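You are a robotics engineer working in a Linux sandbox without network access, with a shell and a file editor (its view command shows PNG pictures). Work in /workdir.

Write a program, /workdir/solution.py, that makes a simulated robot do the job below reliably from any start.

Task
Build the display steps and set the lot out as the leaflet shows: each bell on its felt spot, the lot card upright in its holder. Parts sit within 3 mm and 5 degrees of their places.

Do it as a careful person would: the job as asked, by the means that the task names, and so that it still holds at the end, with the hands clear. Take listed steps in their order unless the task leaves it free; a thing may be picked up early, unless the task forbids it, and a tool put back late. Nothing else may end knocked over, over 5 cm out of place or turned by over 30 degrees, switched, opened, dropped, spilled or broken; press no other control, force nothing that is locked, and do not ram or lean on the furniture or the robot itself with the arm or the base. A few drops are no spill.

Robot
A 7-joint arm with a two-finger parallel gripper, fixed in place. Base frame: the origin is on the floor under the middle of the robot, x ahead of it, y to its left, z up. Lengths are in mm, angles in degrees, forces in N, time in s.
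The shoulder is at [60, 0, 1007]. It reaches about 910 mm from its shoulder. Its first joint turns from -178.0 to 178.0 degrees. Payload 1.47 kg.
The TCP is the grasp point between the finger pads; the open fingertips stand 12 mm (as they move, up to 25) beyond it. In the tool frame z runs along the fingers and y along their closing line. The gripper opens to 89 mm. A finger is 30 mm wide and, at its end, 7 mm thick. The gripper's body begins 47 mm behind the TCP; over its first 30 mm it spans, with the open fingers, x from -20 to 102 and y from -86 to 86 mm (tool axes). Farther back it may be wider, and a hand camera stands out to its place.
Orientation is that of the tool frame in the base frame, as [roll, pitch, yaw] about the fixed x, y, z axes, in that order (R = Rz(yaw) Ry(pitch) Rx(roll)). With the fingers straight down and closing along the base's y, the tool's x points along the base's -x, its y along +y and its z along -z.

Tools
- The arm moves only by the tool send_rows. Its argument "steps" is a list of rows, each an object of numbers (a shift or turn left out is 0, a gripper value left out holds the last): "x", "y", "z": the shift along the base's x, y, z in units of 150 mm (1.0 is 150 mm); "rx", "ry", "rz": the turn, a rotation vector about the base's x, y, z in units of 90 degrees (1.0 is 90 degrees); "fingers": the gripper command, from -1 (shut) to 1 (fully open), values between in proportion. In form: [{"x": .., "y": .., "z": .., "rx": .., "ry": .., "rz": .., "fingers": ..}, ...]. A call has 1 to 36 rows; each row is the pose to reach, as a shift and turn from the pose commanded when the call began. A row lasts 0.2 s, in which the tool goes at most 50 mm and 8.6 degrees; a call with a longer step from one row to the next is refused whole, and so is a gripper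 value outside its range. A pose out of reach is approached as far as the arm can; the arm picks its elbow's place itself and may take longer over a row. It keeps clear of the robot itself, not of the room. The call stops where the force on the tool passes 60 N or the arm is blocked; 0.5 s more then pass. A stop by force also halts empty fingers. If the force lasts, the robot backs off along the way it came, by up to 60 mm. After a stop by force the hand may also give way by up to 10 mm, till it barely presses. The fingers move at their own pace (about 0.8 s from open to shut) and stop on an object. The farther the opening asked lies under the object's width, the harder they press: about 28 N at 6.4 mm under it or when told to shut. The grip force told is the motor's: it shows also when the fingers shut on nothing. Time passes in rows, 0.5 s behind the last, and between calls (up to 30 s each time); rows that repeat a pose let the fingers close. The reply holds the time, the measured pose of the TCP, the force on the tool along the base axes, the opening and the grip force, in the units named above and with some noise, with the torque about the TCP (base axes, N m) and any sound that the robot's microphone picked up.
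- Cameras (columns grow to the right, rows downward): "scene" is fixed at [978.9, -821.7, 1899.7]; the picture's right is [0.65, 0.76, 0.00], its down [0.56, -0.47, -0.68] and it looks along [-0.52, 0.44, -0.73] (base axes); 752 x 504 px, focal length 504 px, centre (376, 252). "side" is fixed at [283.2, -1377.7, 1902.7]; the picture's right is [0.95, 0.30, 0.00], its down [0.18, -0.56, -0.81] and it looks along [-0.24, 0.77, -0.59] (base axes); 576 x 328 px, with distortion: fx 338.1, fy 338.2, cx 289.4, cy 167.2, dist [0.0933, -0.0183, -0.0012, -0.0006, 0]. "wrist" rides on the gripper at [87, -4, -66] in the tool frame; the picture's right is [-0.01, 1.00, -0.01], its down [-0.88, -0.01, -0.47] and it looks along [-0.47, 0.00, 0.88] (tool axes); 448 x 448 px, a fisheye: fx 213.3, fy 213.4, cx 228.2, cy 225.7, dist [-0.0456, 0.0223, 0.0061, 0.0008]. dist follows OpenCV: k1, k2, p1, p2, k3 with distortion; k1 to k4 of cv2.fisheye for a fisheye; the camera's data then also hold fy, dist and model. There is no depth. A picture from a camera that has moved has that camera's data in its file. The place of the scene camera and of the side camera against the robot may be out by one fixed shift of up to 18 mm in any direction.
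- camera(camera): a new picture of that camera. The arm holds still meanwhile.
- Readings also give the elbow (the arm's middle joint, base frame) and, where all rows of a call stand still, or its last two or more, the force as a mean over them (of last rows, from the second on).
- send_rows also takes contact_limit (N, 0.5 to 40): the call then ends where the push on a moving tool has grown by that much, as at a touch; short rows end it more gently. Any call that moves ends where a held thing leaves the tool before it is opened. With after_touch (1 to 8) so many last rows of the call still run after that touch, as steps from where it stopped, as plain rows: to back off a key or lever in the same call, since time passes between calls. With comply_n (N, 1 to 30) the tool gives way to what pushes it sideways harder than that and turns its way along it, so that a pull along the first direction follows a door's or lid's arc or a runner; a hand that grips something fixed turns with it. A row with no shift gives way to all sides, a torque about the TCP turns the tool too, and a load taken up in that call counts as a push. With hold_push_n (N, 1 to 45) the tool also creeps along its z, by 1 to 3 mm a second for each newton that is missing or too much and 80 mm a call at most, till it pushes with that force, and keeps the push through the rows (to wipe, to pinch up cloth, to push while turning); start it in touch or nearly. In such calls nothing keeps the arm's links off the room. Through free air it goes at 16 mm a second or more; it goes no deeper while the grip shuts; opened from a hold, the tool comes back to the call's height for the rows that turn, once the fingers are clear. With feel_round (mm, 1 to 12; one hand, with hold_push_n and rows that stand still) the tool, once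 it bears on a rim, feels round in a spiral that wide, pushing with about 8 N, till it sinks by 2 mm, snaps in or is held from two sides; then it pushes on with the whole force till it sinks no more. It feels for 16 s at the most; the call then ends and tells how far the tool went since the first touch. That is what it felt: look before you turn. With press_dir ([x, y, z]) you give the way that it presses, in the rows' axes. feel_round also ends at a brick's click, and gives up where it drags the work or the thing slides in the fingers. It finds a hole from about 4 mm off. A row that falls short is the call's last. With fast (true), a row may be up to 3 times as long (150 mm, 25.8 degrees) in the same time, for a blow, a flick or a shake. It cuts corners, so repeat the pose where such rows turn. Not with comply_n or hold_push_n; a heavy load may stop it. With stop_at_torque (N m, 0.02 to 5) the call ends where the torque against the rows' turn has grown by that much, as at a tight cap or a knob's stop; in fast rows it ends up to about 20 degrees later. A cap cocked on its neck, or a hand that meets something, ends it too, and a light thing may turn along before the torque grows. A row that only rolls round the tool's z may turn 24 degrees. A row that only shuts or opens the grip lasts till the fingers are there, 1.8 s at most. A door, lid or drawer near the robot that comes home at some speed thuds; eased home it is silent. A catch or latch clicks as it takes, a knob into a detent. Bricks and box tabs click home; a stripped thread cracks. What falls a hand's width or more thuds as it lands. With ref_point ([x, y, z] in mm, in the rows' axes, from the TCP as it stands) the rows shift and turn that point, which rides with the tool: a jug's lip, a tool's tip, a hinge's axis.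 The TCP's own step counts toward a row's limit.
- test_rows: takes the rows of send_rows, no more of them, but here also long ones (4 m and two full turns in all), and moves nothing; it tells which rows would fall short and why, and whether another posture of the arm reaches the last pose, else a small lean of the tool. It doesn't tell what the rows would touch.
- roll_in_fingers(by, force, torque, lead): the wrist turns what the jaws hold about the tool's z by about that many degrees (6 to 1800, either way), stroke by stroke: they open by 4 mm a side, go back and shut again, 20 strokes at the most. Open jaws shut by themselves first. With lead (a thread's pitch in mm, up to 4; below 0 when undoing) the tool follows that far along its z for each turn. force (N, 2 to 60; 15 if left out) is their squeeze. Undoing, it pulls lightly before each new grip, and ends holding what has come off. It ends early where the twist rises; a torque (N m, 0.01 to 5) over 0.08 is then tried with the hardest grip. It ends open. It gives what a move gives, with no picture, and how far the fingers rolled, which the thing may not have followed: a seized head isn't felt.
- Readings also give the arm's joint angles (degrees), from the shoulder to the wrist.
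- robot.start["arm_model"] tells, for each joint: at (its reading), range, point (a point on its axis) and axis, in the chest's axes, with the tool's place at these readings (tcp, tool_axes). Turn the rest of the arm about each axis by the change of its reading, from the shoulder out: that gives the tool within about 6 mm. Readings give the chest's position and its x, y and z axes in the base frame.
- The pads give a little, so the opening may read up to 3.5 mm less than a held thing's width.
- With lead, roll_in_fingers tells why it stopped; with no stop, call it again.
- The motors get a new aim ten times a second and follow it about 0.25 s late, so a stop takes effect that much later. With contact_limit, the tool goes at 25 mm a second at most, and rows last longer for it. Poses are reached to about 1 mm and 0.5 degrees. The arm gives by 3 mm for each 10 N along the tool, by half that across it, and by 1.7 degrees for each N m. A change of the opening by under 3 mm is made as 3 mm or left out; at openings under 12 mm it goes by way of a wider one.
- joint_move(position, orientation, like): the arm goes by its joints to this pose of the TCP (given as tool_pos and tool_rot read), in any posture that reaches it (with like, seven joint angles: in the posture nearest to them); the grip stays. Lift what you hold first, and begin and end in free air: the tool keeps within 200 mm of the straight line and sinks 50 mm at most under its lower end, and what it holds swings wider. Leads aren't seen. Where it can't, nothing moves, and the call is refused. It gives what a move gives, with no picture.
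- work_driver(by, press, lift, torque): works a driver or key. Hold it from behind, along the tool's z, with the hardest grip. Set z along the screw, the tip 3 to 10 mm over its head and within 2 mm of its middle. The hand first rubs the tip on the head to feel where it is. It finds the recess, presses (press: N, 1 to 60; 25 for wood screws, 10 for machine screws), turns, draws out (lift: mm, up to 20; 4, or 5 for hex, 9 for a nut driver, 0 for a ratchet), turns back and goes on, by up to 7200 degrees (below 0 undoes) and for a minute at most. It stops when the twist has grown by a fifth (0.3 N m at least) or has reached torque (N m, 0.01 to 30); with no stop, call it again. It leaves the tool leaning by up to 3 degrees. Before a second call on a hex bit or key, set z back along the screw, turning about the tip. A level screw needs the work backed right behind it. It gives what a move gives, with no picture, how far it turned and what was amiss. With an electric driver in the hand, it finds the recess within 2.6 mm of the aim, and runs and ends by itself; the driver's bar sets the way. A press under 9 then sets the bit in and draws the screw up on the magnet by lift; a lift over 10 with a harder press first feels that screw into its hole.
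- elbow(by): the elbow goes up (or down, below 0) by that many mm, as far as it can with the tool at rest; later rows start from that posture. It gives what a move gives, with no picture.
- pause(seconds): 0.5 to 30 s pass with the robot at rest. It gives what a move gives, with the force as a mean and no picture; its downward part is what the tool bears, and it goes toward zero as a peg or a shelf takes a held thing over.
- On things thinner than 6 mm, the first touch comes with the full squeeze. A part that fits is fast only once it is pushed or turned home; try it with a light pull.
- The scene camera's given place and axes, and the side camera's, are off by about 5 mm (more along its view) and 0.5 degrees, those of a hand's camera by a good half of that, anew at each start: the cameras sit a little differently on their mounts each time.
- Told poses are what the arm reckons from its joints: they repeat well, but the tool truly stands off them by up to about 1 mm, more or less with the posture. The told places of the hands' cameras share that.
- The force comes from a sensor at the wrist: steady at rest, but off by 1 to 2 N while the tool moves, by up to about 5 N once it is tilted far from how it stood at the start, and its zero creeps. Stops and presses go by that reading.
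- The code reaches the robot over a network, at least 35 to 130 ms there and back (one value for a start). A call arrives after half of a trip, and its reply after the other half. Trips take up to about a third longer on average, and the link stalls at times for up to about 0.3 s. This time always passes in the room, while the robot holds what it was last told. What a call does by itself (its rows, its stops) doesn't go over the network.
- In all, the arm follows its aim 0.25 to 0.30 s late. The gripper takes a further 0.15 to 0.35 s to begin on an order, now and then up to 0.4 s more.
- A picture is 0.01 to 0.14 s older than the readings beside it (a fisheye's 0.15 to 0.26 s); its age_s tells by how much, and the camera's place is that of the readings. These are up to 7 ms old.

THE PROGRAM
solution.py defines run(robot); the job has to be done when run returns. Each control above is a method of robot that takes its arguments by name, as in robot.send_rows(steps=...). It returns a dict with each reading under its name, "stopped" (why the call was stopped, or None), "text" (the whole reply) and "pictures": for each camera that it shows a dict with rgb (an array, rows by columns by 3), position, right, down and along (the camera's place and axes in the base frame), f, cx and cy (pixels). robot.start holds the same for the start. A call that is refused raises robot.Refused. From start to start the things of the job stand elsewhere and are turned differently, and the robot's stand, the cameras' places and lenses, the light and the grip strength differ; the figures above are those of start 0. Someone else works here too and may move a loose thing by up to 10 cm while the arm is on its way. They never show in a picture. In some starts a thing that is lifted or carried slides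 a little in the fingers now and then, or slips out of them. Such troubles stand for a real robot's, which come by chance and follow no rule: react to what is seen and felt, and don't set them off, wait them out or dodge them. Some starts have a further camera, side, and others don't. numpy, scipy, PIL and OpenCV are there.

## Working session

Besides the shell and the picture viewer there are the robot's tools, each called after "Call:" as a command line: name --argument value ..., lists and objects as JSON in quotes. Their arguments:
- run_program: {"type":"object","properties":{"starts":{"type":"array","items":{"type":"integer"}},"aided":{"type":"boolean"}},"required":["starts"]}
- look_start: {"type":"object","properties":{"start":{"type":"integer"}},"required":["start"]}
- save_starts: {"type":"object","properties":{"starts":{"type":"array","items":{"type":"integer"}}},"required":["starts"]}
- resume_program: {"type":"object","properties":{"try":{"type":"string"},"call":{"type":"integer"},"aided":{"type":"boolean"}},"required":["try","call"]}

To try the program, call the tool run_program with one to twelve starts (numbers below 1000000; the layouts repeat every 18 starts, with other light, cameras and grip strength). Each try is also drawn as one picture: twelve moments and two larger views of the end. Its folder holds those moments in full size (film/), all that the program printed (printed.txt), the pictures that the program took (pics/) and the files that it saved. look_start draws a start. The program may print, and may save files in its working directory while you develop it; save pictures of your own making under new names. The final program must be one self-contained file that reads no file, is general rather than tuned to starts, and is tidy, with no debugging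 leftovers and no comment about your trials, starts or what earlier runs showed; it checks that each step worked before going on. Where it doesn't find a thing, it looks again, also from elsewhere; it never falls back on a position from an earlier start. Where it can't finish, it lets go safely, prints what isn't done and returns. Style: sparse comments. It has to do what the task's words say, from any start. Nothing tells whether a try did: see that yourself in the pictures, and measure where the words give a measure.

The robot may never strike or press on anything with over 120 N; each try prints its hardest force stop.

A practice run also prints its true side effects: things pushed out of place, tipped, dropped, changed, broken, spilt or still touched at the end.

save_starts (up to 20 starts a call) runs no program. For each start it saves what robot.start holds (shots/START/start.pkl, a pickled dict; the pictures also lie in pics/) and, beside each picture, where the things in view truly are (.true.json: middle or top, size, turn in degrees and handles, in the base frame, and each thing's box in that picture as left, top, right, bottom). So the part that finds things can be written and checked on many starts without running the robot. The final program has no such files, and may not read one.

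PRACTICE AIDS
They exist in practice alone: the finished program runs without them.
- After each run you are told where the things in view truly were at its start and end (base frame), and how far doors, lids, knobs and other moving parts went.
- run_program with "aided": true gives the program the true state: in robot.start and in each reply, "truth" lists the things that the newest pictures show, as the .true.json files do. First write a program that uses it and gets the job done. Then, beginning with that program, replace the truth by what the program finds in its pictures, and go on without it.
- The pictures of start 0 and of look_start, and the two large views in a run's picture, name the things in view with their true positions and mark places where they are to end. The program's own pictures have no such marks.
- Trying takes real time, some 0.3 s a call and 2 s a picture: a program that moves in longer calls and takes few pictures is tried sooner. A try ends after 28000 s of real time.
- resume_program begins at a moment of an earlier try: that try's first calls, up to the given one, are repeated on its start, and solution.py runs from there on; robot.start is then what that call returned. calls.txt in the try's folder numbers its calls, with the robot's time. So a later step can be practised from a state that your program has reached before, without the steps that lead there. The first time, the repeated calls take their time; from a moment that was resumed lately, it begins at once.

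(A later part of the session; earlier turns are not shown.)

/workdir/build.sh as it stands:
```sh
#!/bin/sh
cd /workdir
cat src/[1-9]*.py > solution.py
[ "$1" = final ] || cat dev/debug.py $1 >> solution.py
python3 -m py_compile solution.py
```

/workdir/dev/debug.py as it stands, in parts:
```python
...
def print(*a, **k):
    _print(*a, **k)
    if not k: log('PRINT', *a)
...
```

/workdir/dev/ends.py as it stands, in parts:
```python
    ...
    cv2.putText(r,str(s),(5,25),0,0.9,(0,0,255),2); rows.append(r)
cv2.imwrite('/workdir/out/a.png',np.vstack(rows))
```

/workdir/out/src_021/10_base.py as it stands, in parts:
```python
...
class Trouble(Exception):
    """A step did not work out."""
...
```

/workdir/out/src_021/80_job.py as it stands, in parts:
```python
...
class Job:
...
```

Call:
run_program --starts '[56,57,58,59,60,61,62,63,64,65]'

```text
start 56: the program ran to its end; ended at 853 s after 632 calls; force stops 0; side effects: none; picture: runs/022_start56/film.png
truly, at the start (base frame, mm): display board middle [529.0, 221.0, 761.0], turned 170.0 degrees; stepped cheek middle [764.0, -40.0, 811.0], turned -148.0 degrees; stepped cheek middle [803.0, -16.0, 811.0], turned -148.0 degrees; slotted brace middle [380.0, 529.0, 778.0], turned 138.0 degrees; display tread middle [246.0, 387.0, 766.0], turned 138.0 degrees; display tread middle [293.0, 440.0, 766.0], turned 139.0 degrees; display tread middle [340.0, 492.0, 766.0], turned 138.0 degrees; brass knob bell middle [765.0, -124.0, 775.0], turned 47.0 degrees; nickel knob bell middle [591.0, -69.0, 775.0], turned -140.0 degrees; copper knob bell middle [676.0, -208.0, 775.0], turned 74.0 degrees; blue enamel bell middle [663.0, -51.0, 784.0], turned 74.0 degrees; red enamel bell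 middle [670.0, 8.0, 784.0], turned 75.0 degrees; green enamel bell middle [652.0, -160.0, 784.0], turned -101.0 degrees; tall nickel bell middle [752.0, -175.0, 795.0], turned 48.0 degrees; tall copper bell middle [700.0, -148.0, 795.0], turned 31.0 degrees; tall brass bell middle [716.0, -35.0, 795.0], turned -139.0 degrees
truly, at the end (base frame, mm): display board middle [529.0, 221.0, 761.0], turned 170.0 degrees; stepped cheek middle [605.0, 186.0, 809.0], turned 170.0 degrees; stepped cheek middle [447.0, 214.0, 809.0], turned 170.0 degrees; slotted brace middle [513.0, 133.0, 831.0], turned -10.0 degrees; display tread middle [535.0, 253.0, 795.0], turned -10.0 degrees; display tread middle [526.0, 200.0, 827.0], turned -10.0 degrees; display tread middle [516.0, 147.0, 860.0], turned -10.0 degrees; brass knob bell middle [585.0, 243.0, 820.0], turned 142.0 degrees; nickel knob bell middle [536.0, 252.0, 820.0], turned -61.0 degrees; copper knob bell middle [487.0, 261.0, 820.0], turned 169.0 degrees; blue enamel bell middle [575.0, 191.0, 862.0], turned 154.0 degrees; red enamel bell middle [527.0, 199.0, 862.0], turned 137.0 degrees; green enamel bell middle [478.0, 207.0, 862.0], turned -5.0 degrees; tall nickel bell middle [565.0, 138.0, 904.0], turned 82.0 degrees; tall copper bell middle [516.0, 147.0, 904.0], turned 66.0 degrees; tall brass bell middle [467.0, 156.0, 904.0], turned -120.0 degrees
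Setting the red enamel: the red enamel is not where it was.
The steps are built and the lot is set out.

start 57: the program ran to its end; ended at 788 s after 606 calls; force stops 0; side effects: none; picture: runs/022_start57/film.png
truly, at the start (base frame, mm): display board middle [456.0, 367.0, 753.0], turned -97.0 degrees; stepped cheek middle [723.0, 209.0, 801.0], turned -133.0 degrees; stepped cheek middle [754.0, 241.0, 801.0], turned -133.0 degrees; slotted brace middle [245.0, 627.0, 769.0], turned 137.0 degrees; display tread middle [113.0, 491.0, 758.0], turned 137.0 degrees; display tread middle [160.0, 541.0, 758.0], turned 137.0 degrees; display tread middle [208.0, 583.0, 758.0], turned 137.0 degrees; brass knob bell middle [694.0, 35.0, 767.0], turned -34.0 degrees; nickel knob bell middle [563.0, 141.0, 767.0], turned 7.0 degrees; copper knob bell middle [651.0, 75.0, 767.0], turned -160.0 degrees; blue enamel bell middle [679.0, 116.0, 775.0], turned 90.0 degrees; red enamel bell middle [610.0, 108.0, 775.0], turned -38.0 degrees; green enamel bell middle [758.0, 92.0, 775.0], turned -131.0 degrees; tall nickel bell middle [614.0, 169.0, 785.0], turned -115.0 degrees; tall copper bell middle [670.0, 175.0, 785.0], turned -174.0 degrees; tall brass bell middle [633.0, 226.0, 785.0], turned 36.0 degrees
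truly, at the end (base frame, mm): display board middle [456.0, 368.0, 753.0], turned -97.0 degrees; stepped cheek middle [486.0, 443.0, 799.0], turned -97.0 degrees; stepped cheek middle [467.0, 288.0, 799.0], turned -97.0 degrees; slotted brace middle [543.0, 357.0, 821.0], turned 83.0 degrees; display tread middle [426.0, 372.0, 786.0], turned 83.0 degrees; display tread middle [477.0, 365.0, 817.0], turned 83.0 degrees; display tread middle [528.0, 359.0, 849.0], turned 83.0 degrees; brass knob bell middle [431.0, 419.0, 810.0], turned 139.0 degrees; nickel knob bell middle [426.0, 371.0, 810.0], turned 165.0 degrees; copper knob bell middle [419.0, 324.0, 810.0], turned 12.0 degrees; blue enamel bell middle [483.0, 413.0, 850.0], turned -111.0 degrees; red enamel bell middle [478.0, 366.0, 850.0], turned 120.0 degrees; green enamel bell middle [472.0, 318.0, 850.0], turned 42.0 degrees; tall nickel bell middle [534.0, 407.0, 892.0], turned -92.0 degrees; tall copper bell middle [529.0, 359.0, 892.0], turned -137.0 degrees; tall brass bell middle [523.0, 311.0, 892.0], turned 73.0 degrees
The steps are built and the lot is set out.

start 58: the program ran to its end; ended at 205 s after 146 calls; force stops 0; side effects: none; picture: runs/022_start58/film.png
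truly, at the start (base frame, mm): display board middle [486.0, 148.0, 751.0], turned 59.0 degrees; stepped cheek middle [684.0, -59.0, 801.0], turned -135.0 degrees; stepped cheek middle [716.0, -27.0, 801.0], turned -135.0 degrees; slotted brace middle [418.0, 472.0, 768.0], turned 122.0 degrees; display tread middle [251.0, 373.0, 756.0], turned 122.0 degrees; display tread middle [310.0, 410.0, 756.0], turned 122.0 degrees; display tread middle [374.0, 456.0, 756.0], turned 119.0 degrees; brass knob bell middle [517.0, -122.0, 765.0], turned 22.0 degrees; nickel knob bell middle [586.0, -110.0, 765.0], turned 70.0 degrees; copper knob bell middle [621.0, -230.0, 765.0], turned -62.0 degrees; blue enamel bell middle [662.0, -162.0, 775.0], turned 172.0 degrees; red enamel bell middle [569.0, -34.0, 775.0], turned 156.0 degrees; green enamel bell middle [559.0, -145.0, 775.0], turned 43.0 degrees; tall nickel bell middle [728.0, -164.0, 785.0], turned 131.0 degrees; tall copper bell middle [669.0, -111.0, 785.0], turned -166.0 degrees; tall brass bell middle [601.0, -175.0, 785.0], turned -60.0 degrees
truly, at the end (base frame, mm): display board middle [486.0, 148.0, 751.0], turned 59.0 degrees; stepped cheek middle [680.0, -56.0, 801.0], turned -135.0 degrees; stepped cheek middle [716.0, -27.0, 801.0], turned -135.0 degrees; slotted brace middle [418.0, 472.0, 768.0], turned 122.0 degrees; display tread middle [251.0, 373.0, 756.0], turned 122.0 degrees; display tread middle [310.0, 410.0, 756.0], turned 122.0 degrees; display tread middle [374.0, 456.0, 756.0], turned 119.0 degrees; brass knob bell middle [517.0, -122.0, 765.0], turned 22.0 degrees; nickel knob bell middle [586.0, -110.0, 765.0], turned 70.0 degrees; copper knob bell middle [621.0, -230.0,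 765.0], turned -62.0 degrees; blue enamel bell middle [662.0, -162.0, 775.0], turned 172.0 degrees; red enamel bell middle [569.0, -34.0, 775.0], turned 156.0 degrees; green enamel bell middle [559.0, -145.0, 775.0], turned 43.0 degrees; tall nickel bell middle [728.0, -164.0, 785.0], turned 131.0 degrees; tall copper bell middle [669.0, -111.0, 785.0], turned -166.0 degrees; tall brass bell middle [601.0, -176.0, 785.0], turned -60.0 degrees
Setting the cheek: something is in the way of the cheek.
Setting the cheek: something is in the way of the cheek.
Setting the cheek: something is in the way of the cheek.
Setting the cheek: something is in the way of the cheek.
Setting the cheek: something is in the way of the cheek.
Setting the cheek: something is in the way of the cheek.
Setting the cheek: something is in the way of the cheek.
Setting the cheek: something is in the way of the cheek.
Stopped because the cheek could not be set in its place. Not done: cheek, cheek, brace, tread, tread, tread, nickel tall, copper tall, brass tall, blue enamel, red enamel, green enamel, brass knob, nickel knob, copper knob, card.

start 59: the program ran to its end; ended at 989 s after 702 calls; force stops 0; side effects: none; picture: runs/022_start59/film.png
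truly, at the start (base frame, mm): display board middle [477.0, 245.0, 747.0], turned 123.0 degrees; stepped cheek middle [701.0, 19.0, 799.0], turned -132.0 degrees; stepped cheek middle [733.0, 55.0, 799.0], turned -132.0 degrees; slotted brace middle [300.0, 594.0, 764.0], turned 137.0 degrees; display tread middle [159.0, 450.0, 752.0], turned -39.0 degrees; display tread middle [209.0, 503.0, 752.0], turned 137.0 degrees; display tread middle [259.0, 557.0, 752.0], turned 137.0 degrees; brass knob bell middle [715.0, -50.0, 762.0], turned 114.0 degrees; nickel knob bell middle [674.0, -78.0, 762.0], turned -128.0 degrees; copper knob bell middle [605.0, 40.0, 762.0], turned 30.0 degrees; blue enamel bell middle [589.0, -7.0, 771.0], turned -153.0 degrees; red enamel bell middle [521.0, -50.0, 771.0], turned 103.0 degrees; green enamel bell middle [756.0, -79.0, 771.0], turned 25.0 degrees; tall nickel bell middle [646.0, -157.0, 781.0], turned -77.0 degrees; tall copper bell middle [566.0, -70.0, 781.0], turned 124.0 degrees; tall brass bell middle [656.0, 0.0, 781.0], turned -153.0 degrees
truly, at the end (base frame, mm): display board middle [477.0, 245.0, 747.0], turned 123.0 degrees; stepped cheek middle [503.0, 164.0, 797.0], turned 123.0 degrees; stepped cheek middle [413.0, 303.0, 797.0], turned 123.0 degrees; slotted brace middle [398.0, 195.0, 819.0], turned -57.0 degrees; display tread middle [505.0, 264.0, 782.0], turned 123.0 degrees; display tread middle [458.0, 234.0, 815.0], turned -57.0 degrees; display tread middle [412.0, 203.0, 849.0], turned -57.0 degrees; brass knob bell middle [533.0, 221.0, 808.0], turned 131.0 degrees; nickel knob bell middle [504.0, 263.0, 808.0], turned -81.0 degrees; copper knob bell middle [477.0, 307.0, 808.0], turned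 62.0 degrees; blue enamel bell middle [486.0, 190.0, 851.0], turned -121.0 degrees; red enamel bell middle [458.0, 234.0, 851.0], turned 135.0 degrees; green enamel bell middle [430.0, 277.0, 851.0], turned 58.0 degrees; tall nickel bell middle [439.0, 159.0, 895.0], turned -43.0 degrees; tall copper bell middle [412.0, 203.0, 895.0], turned 112.0 degrees; tall brass bell middle [384.0, 247.0, 895.0], turned -60.0 degrees
Setting the nickel knob: the fingers missed the nickel knob.
Setting the nickel knob: the nickel knob is not where it was.
Setting the nickel knob: the nickel knob is not where it was.
Setting the nickel knob: the nickel knob is not where it was.
The steps are built and the lot is set out.

start 60: the program ran to its end; ended at 442 s after 344 calls; force stops 0; side effects: none; picture: runs/022_start60/film.png
truly, at the start (base frame, mm): display board middle [373.0, 304.0, 745.0], turned 11.0 degrees; stepped cheek middle [672.0, 220.0, 794.0], turned -121.0 degrees; stepped cheek middle [695.0, 259.0, 794.0], turned -121.0 degrees; slotted brace middle [179.0, 654.0, 761.0], turned 147.0 degrees; display tread middle [70.0, 497.0, 750.0], turned 142.0 degrees; display tread middle [108.0, 555.0, 750.0], turned 147.0 degrees; display tread middle [141.0, 608.0, 750.0], turned 147.0 degrees; brass knob bell middle [517.0, 126.0, 759.0], turned -140.0 degrees; nickel knob bell middle [660.0, 39.0, 759.0], turned 3.0 degrees; copper knob bell middle [681.0, 95.0, 759.0], turned -119.0 degrees; blue enamel bell middle [560.0, 104.0, 768.0], turned 63.0 degrees; red enamel bell middle [587.0, 171.0, 768.0], turned -92.0 degrees; green enamel bell middle [729.0, 148.0, 768.0], turned -94.0 degrees; tall nickel bell middle [614.0,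 68.0, 778.0], turned 68.0 degrees; tall copper bell middle [637.0, 186.0, 778.0], turned -153.0 degrees; tall brass bell middle [558.0, 236.0, 778.0], turned -128.0 degrees
truly, at the end (base frame, mm): display board middle [373.0, 303.0, 745.0], turned 11.0 degrees; stepped cheek middle [666.0, 223.0, 794.0], turned -121.0 degrees; stepped cheek middle [695.0, 259.0, 794.0], turned -121.0 degrees; slotted brace middle [179.0, 654.0, 761.0], turned 147.0 degrees; display tread middle [70.0, 497.0, 750.0], turned 142.0 degrees; display tread middle [108.0, 555.0, 750.0], turned 147.0 degrees; display tread middle [141.0, 608.0, 750.0], turned 147.0 degrees; brass knob bell middle [517.0, 126.0, 759.0], turned -140.0 degrees; nickel knob bell middle [660.0, 39.0, 759.0], turned 3.0 degrees; copper knob bell middle [681.0, 95.0, 759.0], turned -119.0 degrees; blue enamel bell middle [560.0, 104.0, 768.0], turned 63.0 degrees; red enamel bell middle [587.0, 171.0, 768.0], turned -92.0 degrees; green enamel bell middle [729.0, 148.0, 768.0], turned -94.0 degrees; tall nickel bell middle [614.0, 68.0, 778.0], turned 68.0 degrees; tall copper bell middle [637.0, 186.0, 778.0], turned -153.0 degrees; tall brass bell middle [558.0, 236.0, 778.0], turned -128.0 degrees
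Setting the cheek: something is in the way of the cheek.
Setting the cheek: something is in the way of the cheek.
Setting the cheek: something is in the way of the cheek.
Setting the cheek: something is in the way of the cheek.
Setting the cheek: something is in the way of the cheek.
Setting the cheek: something is in the way of the cheek.
Setting the cheek: something is in the way of the cheek.
Setting the cheek: something is in the way of the cheek.
Stopped because the cheek could not be set in its place. Not done: cheek, cheek, brace, tread, tread, tread, nickel tall, copper tall, brass tall, blue enamel, red enamel, green enamel, brass knob, nickel knob, copper knob, card.

start 61: the program ran to its end; ended at 1123 s after 763 calls; force stops 0; side effects: none; picture: runs/022_start61/film.png
truly, at the start (base frame, mm): display board middle [477.0, 209.0, 761.0], turned 29.0 degrees; stepped cheek middle [749.0, -4.0, 809.0], turned -140.0 degrees; stepped cheek middle [783.0, 24.0, 809.0], turned -140.0 degrees; slotted brace middle [385.0, 548.0, 777.0], turned 136.0 degrees; display tread middle [263.0, 388.0, 766.0], turned 141.0 degrees; display tread middle [298.0, 448.0, 766.0], turned 138.0 degrees; display tread middle [344.0, 498.0, 766.0], turned 138.0 degrees; brass knob bell middle [567.0, -14.0, 775.0], turned -68.0 degrees; nickel knob bell middle [613.0, -82.0, 775.0], turned 4.0 degrees; copper knob bell middle [652.0, -32.0, 775.0], turned -67.0 degrees; blue enamel bell middle [690.0, -179.0, 783.0], turned -72.0 degrees; red enamel bell middle [639.0, -121.0, 783.0], turned -18.0 degrees; green enamel bell middle [728.0, -155.0, 783.0], turned 61.0 degrees; tall nickel bell middle [630.0, 32.0, 793.0], turned -10.0 degrees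; tall copper bell middle [749.0, -104.0, 793.0], turned -139.0 degrees; tall brass bell middle [699.0, -100.0, 793.0], turned -127.0 degrees
truly, at the end (base frame, mm): display board middle [477.0, 209.0, 761.0], turned 29.0 degrees; stepped cheek middle [400.0, 188.0, 807.0], turned 29.0 degrees; stepped cheek middle [535.0, 264.0, 807.0], turned 29.0 degrees; slotted brace middle [434.0, 284.0, 829.0], turned 29.0 degrees; display tread middle [493.0, 181.0, 794.0], turned 30.0 degrees; display tread middle [467.0, 226.0, 825.0], turned 29.0 degrees; display tread middle [442.0, 272.0, 856.0], turned 30.0 degrees; brass knob bell middle [451.0, 157.0, 818.0], turned -128.0 degrees; nickel knob bell middle [493.0, 181.0, 818.0], turned -45.0 degrees; copper knob bell middle [535.0, 205.0, 818.0], turned -129.0 degrees; blue enamel bell middle [426.0, 203.0, 858.0], turned -151.0 degrees; red enamel bell middle [468.0, 227.0, 858.0], turned -49.0 degrees; green enamel bell middle [509.0, 250.0, 858.0], turned 16.0 degrees; tall nickel bell middle [400.0, 248.0, 899.0], turned 19.0 degrees; tall copper bell middle [442.0, 271.0, 899.0], turned -95.0 degrees; tall brass bell middle [484.0, 295.0, 899.0], turned -83.0 degrees
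Setting the cheek: the part slipped out of the fingers.
Setting the cheek: the part slipped out of the fingers.
Setting the blue enamel: the part slipped out of the fingers.
Setting the red enamel: the part slipped out of the fingers.
Setting the copper knob: the copper knob is not where it was.
The steps are built and the lot is set out.

start 62: the program ran to its end; ended at 882 s after 646 calls; force stops 0; side effects: none; picture: runs/022_start62/film.png
truly, at the start (base frame, mm): display board middle [516.0, 159.0, 751.0], turned 36.0 degrees; stepped cheek middle [774.0, -37.0, 803.0], turned -127.0 degrees; stepped cheek middle [803.0, 1.0, 803.0], turned 53.0 degrees; slotted brace middle [447.0, 517.0, 768.0], turned 133.0 degrees; display tread middle [296.0, 381.0, 756.0], turned 133.0 degrees; display tread middle [349.0, 432.0, 756.0], turned 136.0 degrees; display tread middle [415.0, 471.0, 756.0], turned 138.0 degrees; brass knob bell middle [654.0, -79.0, 766.0], turned -17.0 degrees; nickel knob bell middle [694.0, -175.0, 766.0], turned -154.0 degrees; copper knob bell middle [754.0, -169.0, 766.0], turned -77.0 degrees; blue enamel bell middle [621.0, -116.0, 775.0], turned -19.0 degrees; red enamel bell middle [802.0, -178.0, 775.0], turned -11.0 degrees; green enamel bell middle [657.0, -144.0, 775.0], turned -53.0 degrees; tall nickel bell middle [669.0, -12.0, 786.0], turned -137.0 degrees; tall copper bell middle [752.0, -225.0, 786.0], turned 55.0 degrees; tall brass bell middle [753.0, -89.0, 786.0], turned -65.0 degrees
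truly, at the end (base frame, mm): display board middle [516.0, 159.0, 751.0], turned 36.0 degrees; stepped cheek middle [435.0, 128.0, 801.0], turned 36.0 degrees; stepped cheek middle [571.0, 226.0, 801.0], turned 36.0 degrees; slotted brace middle [461.0, 235.0, 824.0], turned 36.0 degrees; display tread middle [536.0, 132.0, 786.0], turned 36.0 degrees; display tread middle [502.0, 177.0, 820.0], turned 36.0 degrees; display tread middle [471.0, 222.0, 854.0], turned 36.0 degrees; brass knob bell middle [494.0, 101.0, 813.0], turned -57.0 degrees; nickel knob bell middle [536.0, 133.0, 813.0], turned 167.0 degrees; copper knob bell middle [578.0, 162.0, 813.0], turned 59.0 degrees; blue enamel bell middle [461.0, 147.0, 856.0], turned -44.0 degrees; red enamel bell middle [504.0, 177.0, 856.0], turned 130.0 degrees; green enamel bell middle [545.0, 207.0, 856.0], turned -93.0 degrees; tall nickel bell middle [428.0, 192.0, 900.0], turned -116.0 degrees; tall copper bell middle [470.0, 223.0, 900.0], turned 105.0 degrees; tall brass bell middle [512.0, 253.0, 900.0], turned -29.0 degrees
Setting the copper knob: the copper knob is not where it was.
The steps are built and the lot is set out.

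start 63: the program ran to its end; ended at 1194 s after 924 calls; force stops 0; side effects: none; picture: runs/022_start63/film.png
truly, at the start (base frame, mm): display board middle [528.0, 132.0, 748.0], turned 46.0 degrees; stepped cheek middle [784.0, -62.0, 796.0], turned -145.0 degrees; stepped cheek middle [821.0, -37.0, 796.0], turned -145.0 degrees; slotted brace middle [374.0, 516.0, 764.0], turned 148.0 degrees; display tread middle [263.0, 355.0, 753.0], turned 148.0 degrees; display tread middle [306.0, 416.0, 753.0], turned 148.0 degrees; display tread middle [351.0, 473.0, 753.0], turned 143.0 degrees; brass knob bell middle [777.0, -188.0, 762.0], turned -63.0 degrees; nickel knob bell middle [663.0, -73.0, 762.0], turned -8.0 degrees; copper knob bell middle [615.0, -60.0, 762.0], turned -147.0 degrees; blue enamel bell middle [690.0, -32.0, 770.0], turned -109.0 degrees; red enamel bell middle [674.0, -176.0, 770.0], turned 70.0 degrees; green enamel bell middle [641.0, -112.0, 770.0], turned 134.0 degrees; tall nickel bell middle [728.0, -146.0, 780.0], turned 87.0 degrees; tall copper bell middle [732.0, -76.0, 780.0], turned -139.0 degrees; tall brass bell middle [714.0, -227.0, 780.0], turned -9.0 degrees
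truly, at the end (base frame, mm): display board middle [529.0, 132.0, 748.0], turned 46.0 degrees; stepped cheek middle [461.0, 90.0, 794.0], turned 46.0 degrees; stepped cheek middle [569.0, 202.0, 794.0], turned 46.0 degrees; slotted brace middle [467.0, 192.0, 816.0], turned 46.0 degrees; display tread middle [552.0, 110.0, 780.0], turned 46.0 degrees; display tread middle [515.0, 146.0, 812.0], turned 46.0 degrees; display tread middle [478.0, 182.0, 843.0], turned 46.0 degrees; brass knob bell middle [519.0, 76.0, 805.0], turned 58.0 degrees; nickel knob bell middle [552.0, 111.0, 805.0], turned -53.0 degrees; copper knob bell middle [586.0, 145.0, 805.0], turned 170.0 degrees; blue enamel bell middle [481.0, 112.0, 845.0], turned -148.0 degrees; red enamel bell middle [514.0, 146.0, 845.0], turned 41.0 degrees; green enamel bell middle [548.0, 181.0, 845.0], turned 45.0 degrees; tall nickel bell middle [443.0, 148.0, 887.0], turned 118.0 degrees; tall copper bell middle [477.0, 181.0, 887.0], turned -108.0 degrees; tall brass bell middle [511.0, 216.0, 887.0], turned 41.0 degrees
Setting the blue enamel: the part slipped out of the fingers.
Setting the card: the part slipped out of the fingers.
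Setting the card: the card is not where it was.
Setting the card: the card is not where it was.
Setting the card: the card is not where it was.
Setting the card: the card was not found.
Setting the card: the card was not found.
Setting the card: the card was not found.
Stopped because not all of the lot could be set out. Not done: card.

start 64: the program ran to its end; ended at 923 s after 689 calls; force stops 0; side effects: none; picture: runs/022_start64/film.png
truly, at the start (base frame, mm): display board middle [547.0, 83.0, 758.0], turned -170.0 degrees; stepped cheek middle [793.0, -125.0, 809.0], turned -153.0 degrees; stepped cheek middle [835.0, -103.0, 809.0], turned -153.0 degrees; slotted brace middle [513.0, 472.0, 775.0], turned 109.0 degrees; display tread middle [323.0, 411.0, 763.0], turned 109.0 degrees; display tread middle [387.0, 427.0, 763.0], turned 109.0 degrees; display tread middle [457.0, 453.0, 763.0], turned 110.0 degrees; brass knob bell middle [665.0, -218.0, 773.0], turned 124.0 degrees; nickel knob bell middle [715.0, -193.0, 773.0], turned -113.0 degrees; copper knob bell middle [639.0, -148.0, 773.0], turned 107.0 degrees; blue enamel bell middle [776.0, -222.0, 782.0], turned -94.0 degrees; red enamel bell middle [695.0, -121.0, 782.0], turned -134.0 degrees; green enamel bell middle [617.0, -88.0, 782.0], turned -90.0 degrees; tall nickel bell middle [709.0, -54.0, 792.0], turned 94.0 degrees; tall copper bell middle [759.0, -140.0, 792.0], turned -141.0 degrees; tall brass bell middle [699.0, -261.0, 792.0], turned -124.0 degrees
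truly, at the end (base frame, mm): display board middle [547.0, 83.0, 758.0], turned -170.0 degrees; stepped cheek middle [632.0, 77.0, 807.0], turned -170.0 degrees; stepped cheek middle [470.0, 46.0, 807.0], turned -170.0 degrees; slotted brace middle [564.0, -8.0, 830.0], turned 11.0 degrees; display tread middle [541.0, 116.0, 793.0], turned 11.0 degrees; display tread middle [551.0, 62.0, 826.0], turned 11.0 degrees; display tread middle [561.0, 8.0, 859.0], turned 11.0 degrees; brass knob bell middle [591.0, 123.0, 819.0], turned -120.0 degrees; nickel knob bell middle [541.0, 116.0, 819.0], turned 2.0 degrees; copper knob bell middle [492.0, 106.0, 819.0], turned -137.0 degrees; blue enamel bell middle [601.0, 72.0, 861.0], turned -158.0 degrees; red enamel bell middle [551.0, 61.0, 861.0], turned -20.0 degrees; green enamel bell middle [502.0, 53.0, 861.0], turned 70.0 degrees; tall nickel bell middle [611.0, 17.0, 905.0], turned 104.0 degrees; tall copper bell middle [561.0, 8.0, 905.0], turned -130.0 degrees; tall brass bell middle [510.0, -2.0, 905.0], turned -113.0 degrees
Setting the red enamel: the red enamel is not where it was.
The steps are built and the lot is set out.

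start 65: the program ran to its end; ended at 839 s after 628 calls; force stops 0; side effects: none; picture: runs/022_start65/film.png
truly, at the start (base frame, mm): display board middle [435.0, 352.0, 755.0], turned -23.0 degrees; stepped cheek middle [736.0, 273.0, 808.0], turned -123.0 degrees; stepped cheek middle [761.0, 313.0, 808.0], turned -123.0 degrees; slotted brace middle [241.0, 675.0, 773.0], turned 154.0 degrees; display tread middle [147.0, 495.0, 761.0], turned 157.0 degrees; display tread middle [179.0, 561.0, 761.0], turned 154.0 degrees; display tread middle [212.0, 627.0, 761.0], turned 154.0 degrees; brass knob bell middle [616.0, 154.0, 770.0], turned 133.0 degrees; nickel knob bell middle [687.0, 135.0, 770.0], turned 128.0 degrees; copper knob bell middle [620.0, 215.0, 770.0], turned -143.0 degrees; blue enamel bell middle [773.0, 194.0, 780.0], turned -139.0 degrees; red enamel bell middle [734.0, 83.0, 780.0], turned 61.0 degrees; green enamel bell middle [566.0, 184.0, 780.0], turned -154.0 degrees; tall nickel bell middle [632.0, 266.0, 790.0], turned 81.0 degrees; tall copper bell middle [701.0, 250.0, 790.0], turned 103.0 degrees; tall brass bell middle [713.0, 183.0, 790.0], turned 17.0 degrees
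truly, at the end (base frame, mm): display board middle [435.0, 352.0, 755.0], turned -23.0 degrees; stepped cheek middle [366.0, 404.0, 806.0], turned -23.0 degrees; stepped cheek middle [520.0, 340.0, 806.0], turned -23.0 degrees; slotted brace middle [470.0, 438.0, 829.0], turned -23.0 degrees; display tread middle [422.0, 321.0, 791.0], turned -22.0 degrees; display tread middle [444.0, 372.0, 825.0], turned -23.0 degrees; display tread middle [465.0, 423.0, 858.0], turned -23.0 degrees; brass knob bell middle [374.0, 341.0, 817.0], turned 6.0 degrees; nickel knob bell middle [421.0, 321.0, 817.0], turned 1.0 degrees; copper knob bell middle [469.0, 300.0, 817.0], turned 89.0 degrees; blue enamel bell middle [396.0, 391.0, 860.0], turned -102.0 degrees; red enamel bell middle [443.0, 373.0, 860.0], turned -55.0 degrees; green enamel bell middle [490.0, 352.0, 860.0], turned 78.0 degrees; tall nickel bell middle [418.0, 445.0, 905.0], turned 107.0 degrees; tall copper bell middle [465.0, 423.0, 905.0], turned 96.0 degrees; tall brass bell middle [512.0, 404.0, 905.0], turned 8.0 degrees
The steps are built and the lot is set out.
```

```bash
cd /workdir; sed -n '55,85p' runs/022_start58/calls.txt | tr '\n' ';'; echo; sed -n '55,130p' runs/022_start60/calls.txt | tr '\n' ';'; echo; ls runs/022_start58/pics/*.png | sed 's/.*\///' | tr '\n' ' '; echo; ls runs/022_start60/pics/*.png | sed 's/.*\///' | tr '\n' ' '
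cat > dev/mont.py <<'EOF'
"""mont.py RUN START i j k ...: wrist pictures by index (negative from the end)."""
import sys,glob,cv2,numpy as np
run,s=int(sys.argv[1]),int(sys.argv[2])
P=sorted(glob.glob(f'/workdir/runs/{run:03d}_start{s}/pics/*_wrist.png'),key=lambda p:int(p.split('/')[-1].split('_')[0]))
ims=[]
for i in map(int,sys.argv[3:]):
    im=cv2.resize(cv2.imread(P[i]),(500,500),interpolation=cv2.INTER_CUBIC); cv2.putText(im,f"{i}:"+P[i].split('/')[-1][:3],(5,25),0,0.8,(0,0,255),2); ims.append(im)
while len(ims)%3: ims.append(ims[0]*0)
cv2.imwrite('/workdir/out/a.png',np.vstack([np.hstack(ims[k:k+3]) for k in range(0,len(ims),3)]))
print(len(P))
EOF
python3 dev/mont.py 22 58 15 16 17 18 19 20
```

```text
55 99.7 s send_rows;56 101.3 s send_rows;57 102.3 s send_rows;58 106.9 s joint_move;59 108.0 s pause;60 108.1 s camera;61 109.4 s send_rows;62 111.7 s send_rows;63 112.8 s pause;64 112.8 s camera;65 115.0 s send_rows;66 116.0 s pause;67 117.1 s send_rows;68 118.0 s joint_move;69 119.1 s pause;70 119.2 s camera;71 120.5 s send_rows;72 121.7 s send_rows;73 122.8 s pause;74 122.9 s camera;75 124.8 s send_rows;76 125.9 s pause;77 126.9 s send_rows;78 127.8 s joint_move;79 128.9 s pause;80 129.0 s camera;81 130.3 s send_rows;82 131.5 s send_rows;83 132.6 s pause;84 132.7 s camera;85 134.6 s send_rows;
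55 101.0 s send_rows;56 102.9 s send_rows;57 104.0 s send_rows;58 110.2 s joint_move;59 111.3 s pause;60 111.4 s camera;61 113.5 s send_rows;62 115.6 s send_rows;63 116.7 s pause;64 116.8 s camera;65 119.0 s send_rows;66 120.1 s pause;67 121.2 s send_rows;68 122.2 s joint_move;69 123.3 s pause;70 123.4 s camera;71 124.7 s send_rows;72 126.0 s send_rows;73 127.1 s pause;74 127.2 s camera;75 129.2 s send_rows;76 130.0 s send_rows;77 131.3 s send_rows;78 132.3 s send_rows;79 133.4 s send_rows;80 134.5 s send_rows;81 135.6 s send_rows;82 136.7 s send_rows;83 137.8 s send_rows;84 139.1 s send_rows;85 140.2 s send_rows;86 141.5 s send_rows;87 142.6 s send_rows;88 143.9 s send_rows;89 145.0 s send_rows;90 146.2 s send_rows;91 147.3 s pause;92 147.5 s camera;93 149.4 s send_rows;94 150.4 s send_rows;95 151.5 s send_rows;96 152.6 s send_rows;97 153.7 s send_rows;98 154.6 s send_rows;99 155.7 s send_rows;100 156.8 s send_rows;101 157.9 s send_rows;102 159.2 s send_rows;103 160.3 s send_rows;104 161.6 s send_rows;105 162.7 s send_rows;106 164.0 s send_rows;107 165.1 s send_rows;108 166.2 s send_rows;109 167.3 s pause;110 167.4 s camera;111 169.3 s send_rows;112 170.2 s send_rows;113 172.0 s send_rows;114 172.9 s send_rows;115 174.1 s send_rows;116 174.9 s send_rows;117 176.0 s send_rows;118 177.1 s send_rows;119 178.2 s send_rows;120 179.2 s send_rows;121 180.4 s send_rows;122 181.7 s send_rows;123 182.8 s send_rows;124 184.3 s send_rows;125 185.5 s send_rows;126 186.7 s send_rows;127 187.8 s pause;128 187.9 s camera;129 189.9 s send_rows;130 190.8 s send_rows;
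000_scene.png 000_side.png 000_wrist.png 005_wrist.png 008_wrist.png 012_wrist.png 016_wrist.png 019_wrist.png 023_wrist.png 026_wrist.png 030_wrist.png 034_wrist.png 038_wrist.png 042_wrist.png 045_wrist.png 049_wrist.png 054_wrist.png 058_wrist.png 066_wrist.png 074_wrist.png 078_wrist.png 085_wrist.png 090_wrist.png 097_wrist.png 101_wrist.png 108_wrist.png 112_wrist.png 119_wrist.png 124_wrist.png 130_wrist.png 135_wrist.png 141_wrist.png 146_wrist.png 152_wrist.png 157_wrist.png 165_wrist.png 
000_scene.png 000_side.png 000_wrist.png 005_wrist.png 008_wrist.png 012_wrist.png 016_wrist.png 019_wrist.png 023_wrist.png 026_wrist.png 030_wrist.png 033_wrist.png 037_wrist.png 041_wrist.png 044_wrist.png 048_wrist.png 053_wrist.png 057_wrist.png 065_wrist.png 073_wrist.png 078_wrist.png 085_wrist.png 089_wrist.png 110_wrist.png 130_wrist.png 150_wrist.png 170_wrist.png 190_wrist.png 196_wrist.png 201_wrist.png 220_wrist.png 240_wrist.png 259_wrist.png 278_wrist.png 285_wrist.png 289_wrist.png 295_wrist.png 299_wrist.png 318_wrist.png 337_wrist.png 344_wrist.png 348_wrist.png 354_wrist.png 358_wrist.png 365_wrist.png 369_wrist.png 377_wrist.png 34
```

View /workdir/out/a.png

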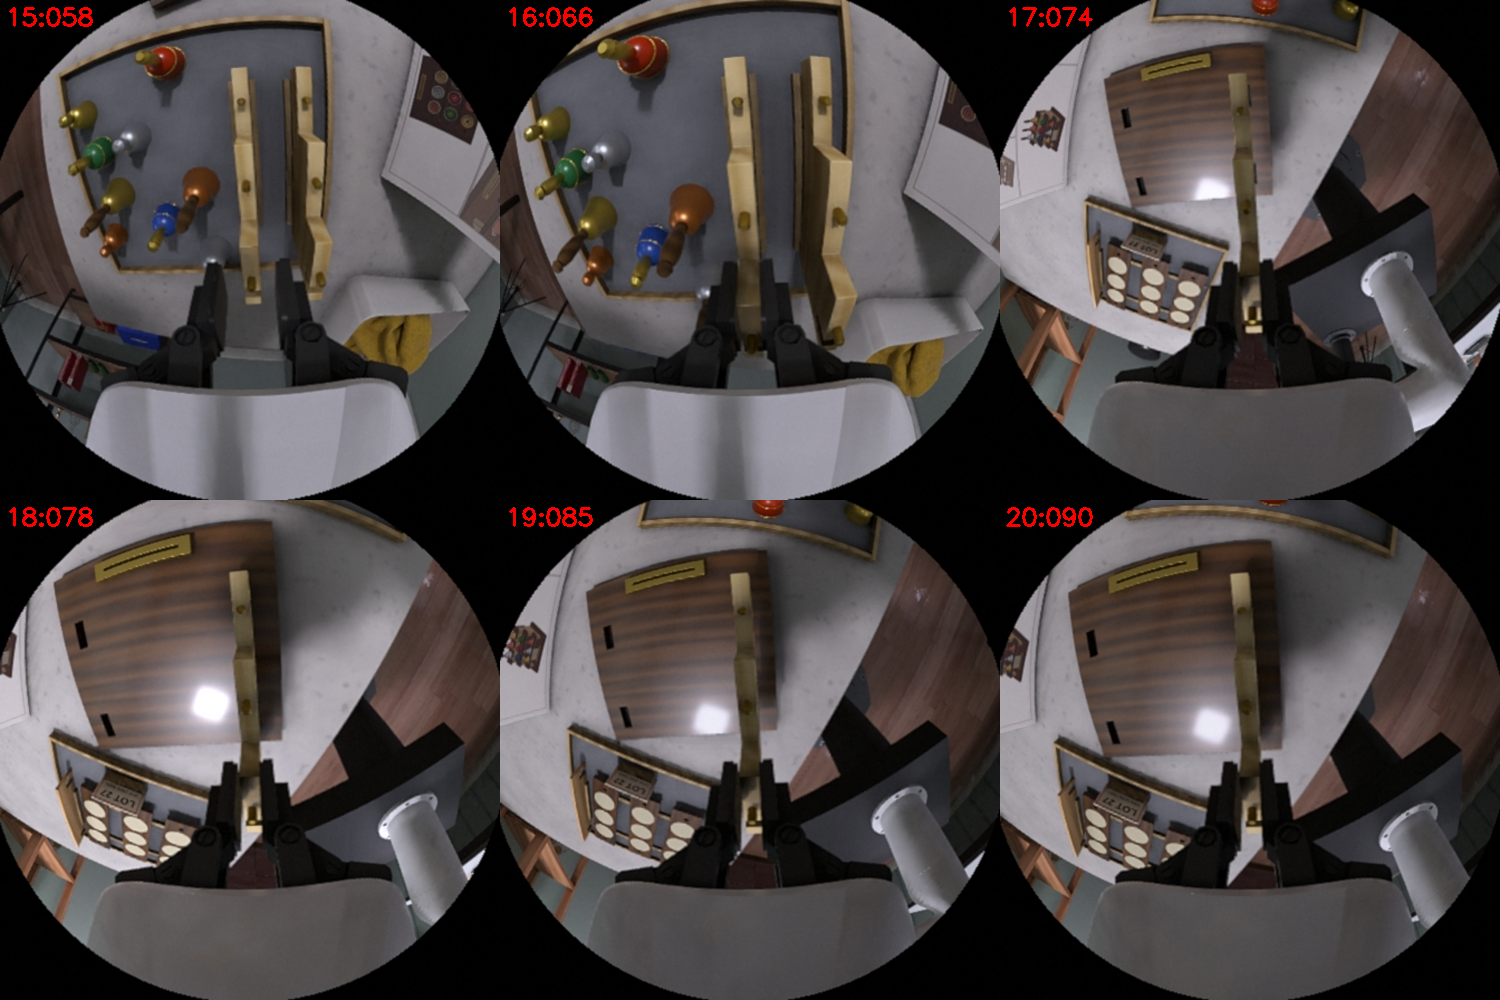

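```bash
cd /workdir; cat > dev/exp7.py <<'EOF'


# stop after the cheeks
_carry = Job.carry_out
def carry(self, step):
    if step.name != 'cheek': raise Trouble('the test ends here')
    _carry(self, step)
Job.carry_out = carry
EOF
./build.sh dev/exp7.py; python3 dev/mont.py 22 60 15 16 17 18 20 21
```

```text
45
```

View /workdir/out/a.png

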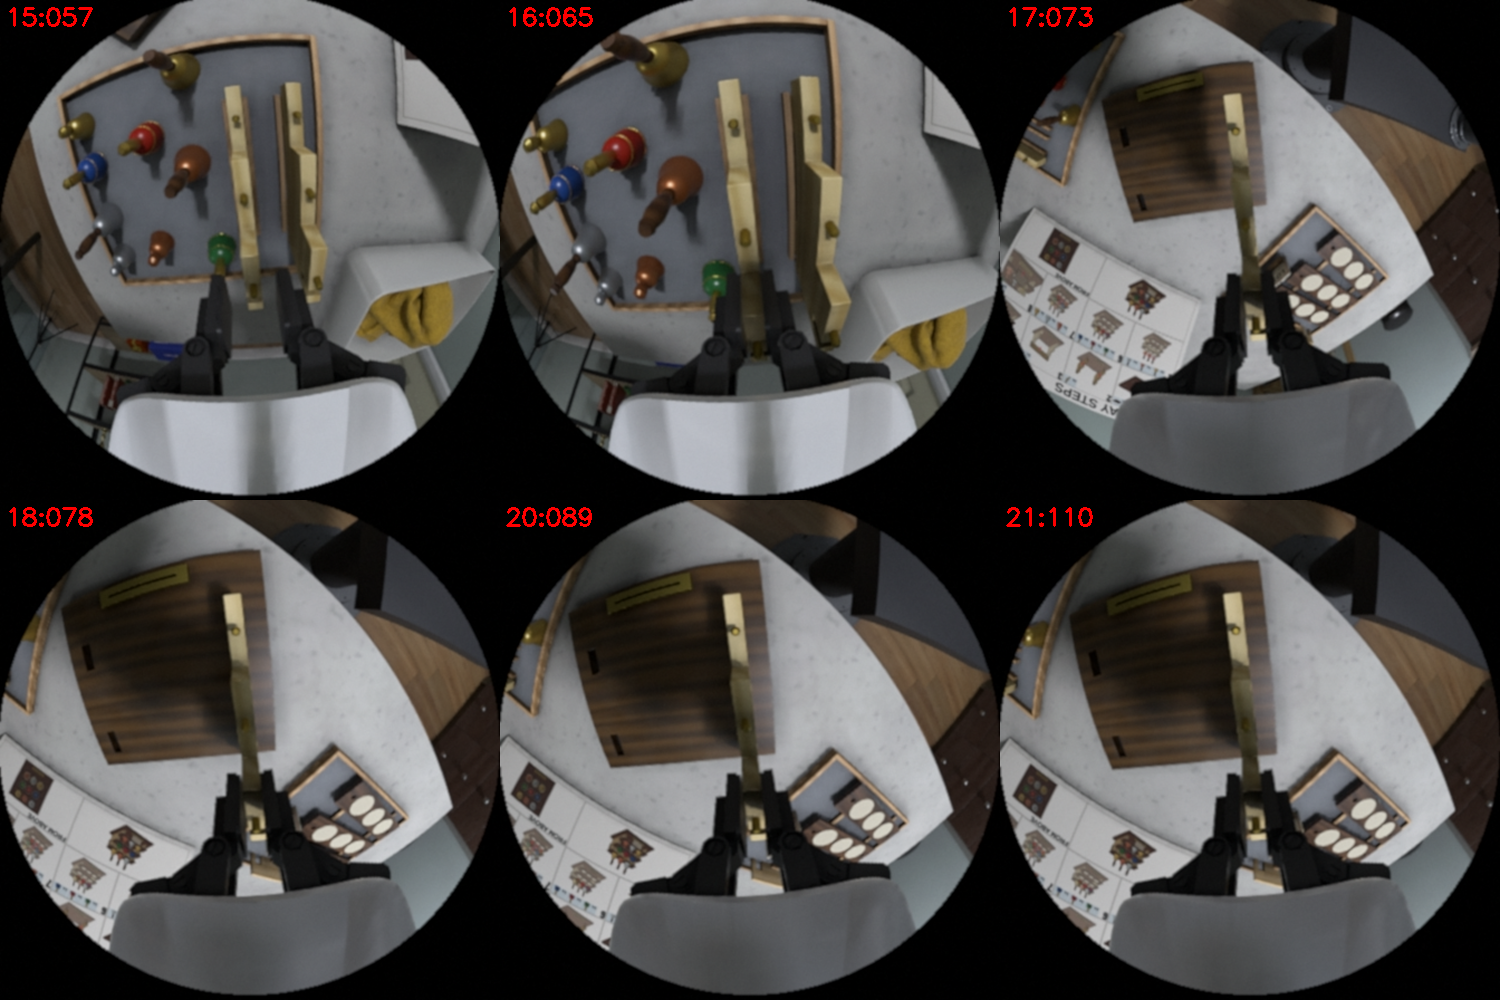

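Call:
run_program --starts '[58,60]'

```text
start 58: the program ran to its end; ended at 246 s after 140 calls; force stops 0; side effects: none; picture: runs/023_start58/film.png
truly, at the start (base frame, mm): display board middle [486.0, 148.0, 751.0], turned 59.0 degrees; stepped cheek middle [684.0, -59.0, 801.0], turned -135.0 degrees; stepped cheek middle [716.0, -27.0, 801.0], turned -135.0 degrees; slotted brace middle [418.0, 472.0, 768.0], turned 122.0 degrees; display tread middle [251.0, 373.0, 756.0], turned 122.0 degrees; display tread middle [310.0, 410.0, 756.0], turned 122.0 degrees; display tread middle [374.0, 456.0, 756.0], turned 119.0 degrees; brass knob bell middle [517.0, -122.0, 765.0], turned 22.0 degrees; nickel knob bell middle [586.0, -110.0, 765.0], turned 70.0 degrees; copper knob bell middle [621.0, -230.0, 765.0], turned -62.0 degrees; blue enamel bell middle [662.0, -162.0, 775.0], turned 172.0 degrees; red enamel bell middle [569.0, -34.0, 775.0], turned 156.0 degrees; green enamel bell middle [559.0, -145.0, 775.0], turned 43.0 degrees; tall nickel bell middle [728.0, -164.0, 785.0], turned 131.0 degrees; tall copper bell middle [669.0, -111.0, 785.0], turned -166.0 degrees; tall brass bell middle [601.0, -175.0, 785.0], turned -60.0 degrees
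truly, at the end (base frame, mm): display board middle [486.0, 148.0, 751.0], turned 59.0 degrees; stepped cheek middle [427.0, 91.0, 799.0], turned 59.0 degrees; stepped cheek middle [510.0, 228.0, 799.0], turned 59.0 degrees; slotted brace middle [418.0, 472.0, 768.0], turned 122.0 degrees; display tread middle [251.0, 373.0, 756.0], turned 122.0 degrees; display tread middle [310.0, 410.0, 756.0], turned 122.0 degrees; display tread middle [374.0, 456.0, 756.0], turned 119.0 degrees; brass knob bell middle [517.0, -122.0, 765.0], turned 22.0 degrees; nickel knob bell middle [586.0, -110.0, 765.0], turned 70.0 degrees; copper knob bell middle [621.0, -230.0, 765.0], turned -62.0 degrees; blue enamel bell middle [662.0, -162.0, 775.0], turned 172.0 degrees; red enamel bell middle [569.0, -34.0, 775.0], turned 156.0 degrees; green enamel bell middle [559.0, -145.0, 775.0], turned 43.0 degrees; tall nickel bell middle [728.0, -164.0, 785.0], turned 131.0 degrees; tall copper bell middle [669.0, -111.0, 785.0], turned -166.0 degrees; tall brass bell middle [601.0, -176.0, 785.0], turned -60.0 degrees
Setting the cheek: the part slipped out of the fingers.
Stopped because the test ends here. Not done: brace, tread, tread, tread, nickel tall, copper tall, brass tall, blue enamel, red enamel, green enamel, brass knob, nickel knob, copper knob, card.

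start 60: the program ran to its end; ended at 368 s after 264 calls; force stops 0; side effects: none; picture: runs/023_start60/film.png
truly, at the start (base frame, mm): display board middle [373.0, 304.0, 745.0], turned 11.0 degrees; stepped cheek middle [672.0, 220.0, 794.0], turned -121.0 degrees; stepped cheek middle [695.0, 259.0, 794.0], turned -121.0 degrees; slotted brace middle [179.0, 654.0, 761.0], turned 147.0 degrees; display tread middle [70.0, 497.0, 750.0], turned 142.0 degrees; display tread middle [108.0, 555.0, 750.0], turned 147.0 degrees; display tread middle [141.0, 608.0, 750.0], turned 147.0 degrees; brass knob bell middle [517.0, 126.0, 759.0], turned -140.0 degrees; nickel knob bell middle [660.0, 39.0, 759.0], turned 3.0 degrees; copper knob bell middle [681.0, 95.0, 759.0], turned -119.0 degrees; blue enamel bell middle [560.0, 104.0, 768.0], turned 63.0 degrees; red enamel bell middle [587.0, 171.0, 768.0], turned -92.0 degrees; green enamel bell middle [729.0, 148.0, 768.0], turned -94.0 degrees; tall nickel bell middle [614.0, 68.0, 778.0], turned 68.0 degrees; tall copper bell middle [637.0, 186.0, 778.0], turned -153.0 degrees; tall brass bell middle [558.0, 236.0, 778.0], turned -128.0 degrees
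truly, at the end (base frame, mm): display board middle [373.0, 304.0, 745.0], turned 11.0 degrees; stepped cheek middle [292.0, 309.0, 792.0], turned 11.0 degrees; stepped cheek middle [446.0, 339.0, 792.0], turned 11.0 degrees; slotted brace middle [179.0, 654.0, 761.0], turned 147.0 degrees; display tread middle [70.0, 497.0, 750.0], turned 142.0 degrees; display tread middle [108.0, 555.0, 750.0], turned 147.0 degrees; display tread middle [141.0, 608.0, 750.0], turned 147.0 degrees; brass knob bell middle [517.0, 126.0, 759.0], turned -140.0 degrees; nickel knob bell middle [660.0, 39.0, 759.0], turned 3.0 degrees; copper knob bell middle [681.0, 95.0, 759.0], turned -119.0 degrees; blue enamel bell middle [560.0, 104.0, 768.0], turned 63.0 degrees; red enamel bell middle [587.0, 171.0, 768.0], turned -92.0 degrees; green enamel bell middle [729.0, 148.0, 768.0], turned -94.0 degrees; tall nickel bell middle [614.0, 68.0, 778.0], turned 68.0 degrees; tall copper bell middle [637.0, 186.0, 778.0], turned -153.0 degrees; tall brass bell middle [558.0, 236.0, 778.0], turned -128.0 degrees
Setting the cheek: the cheek did not go in.
Stopped because the test ends here. Not done: brace, tread, tread, tread, nickel tall, copper tall, brass tall, blue enamel, red enamel, green enamel, brass knob, nickel knob, copper knob, card.
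```

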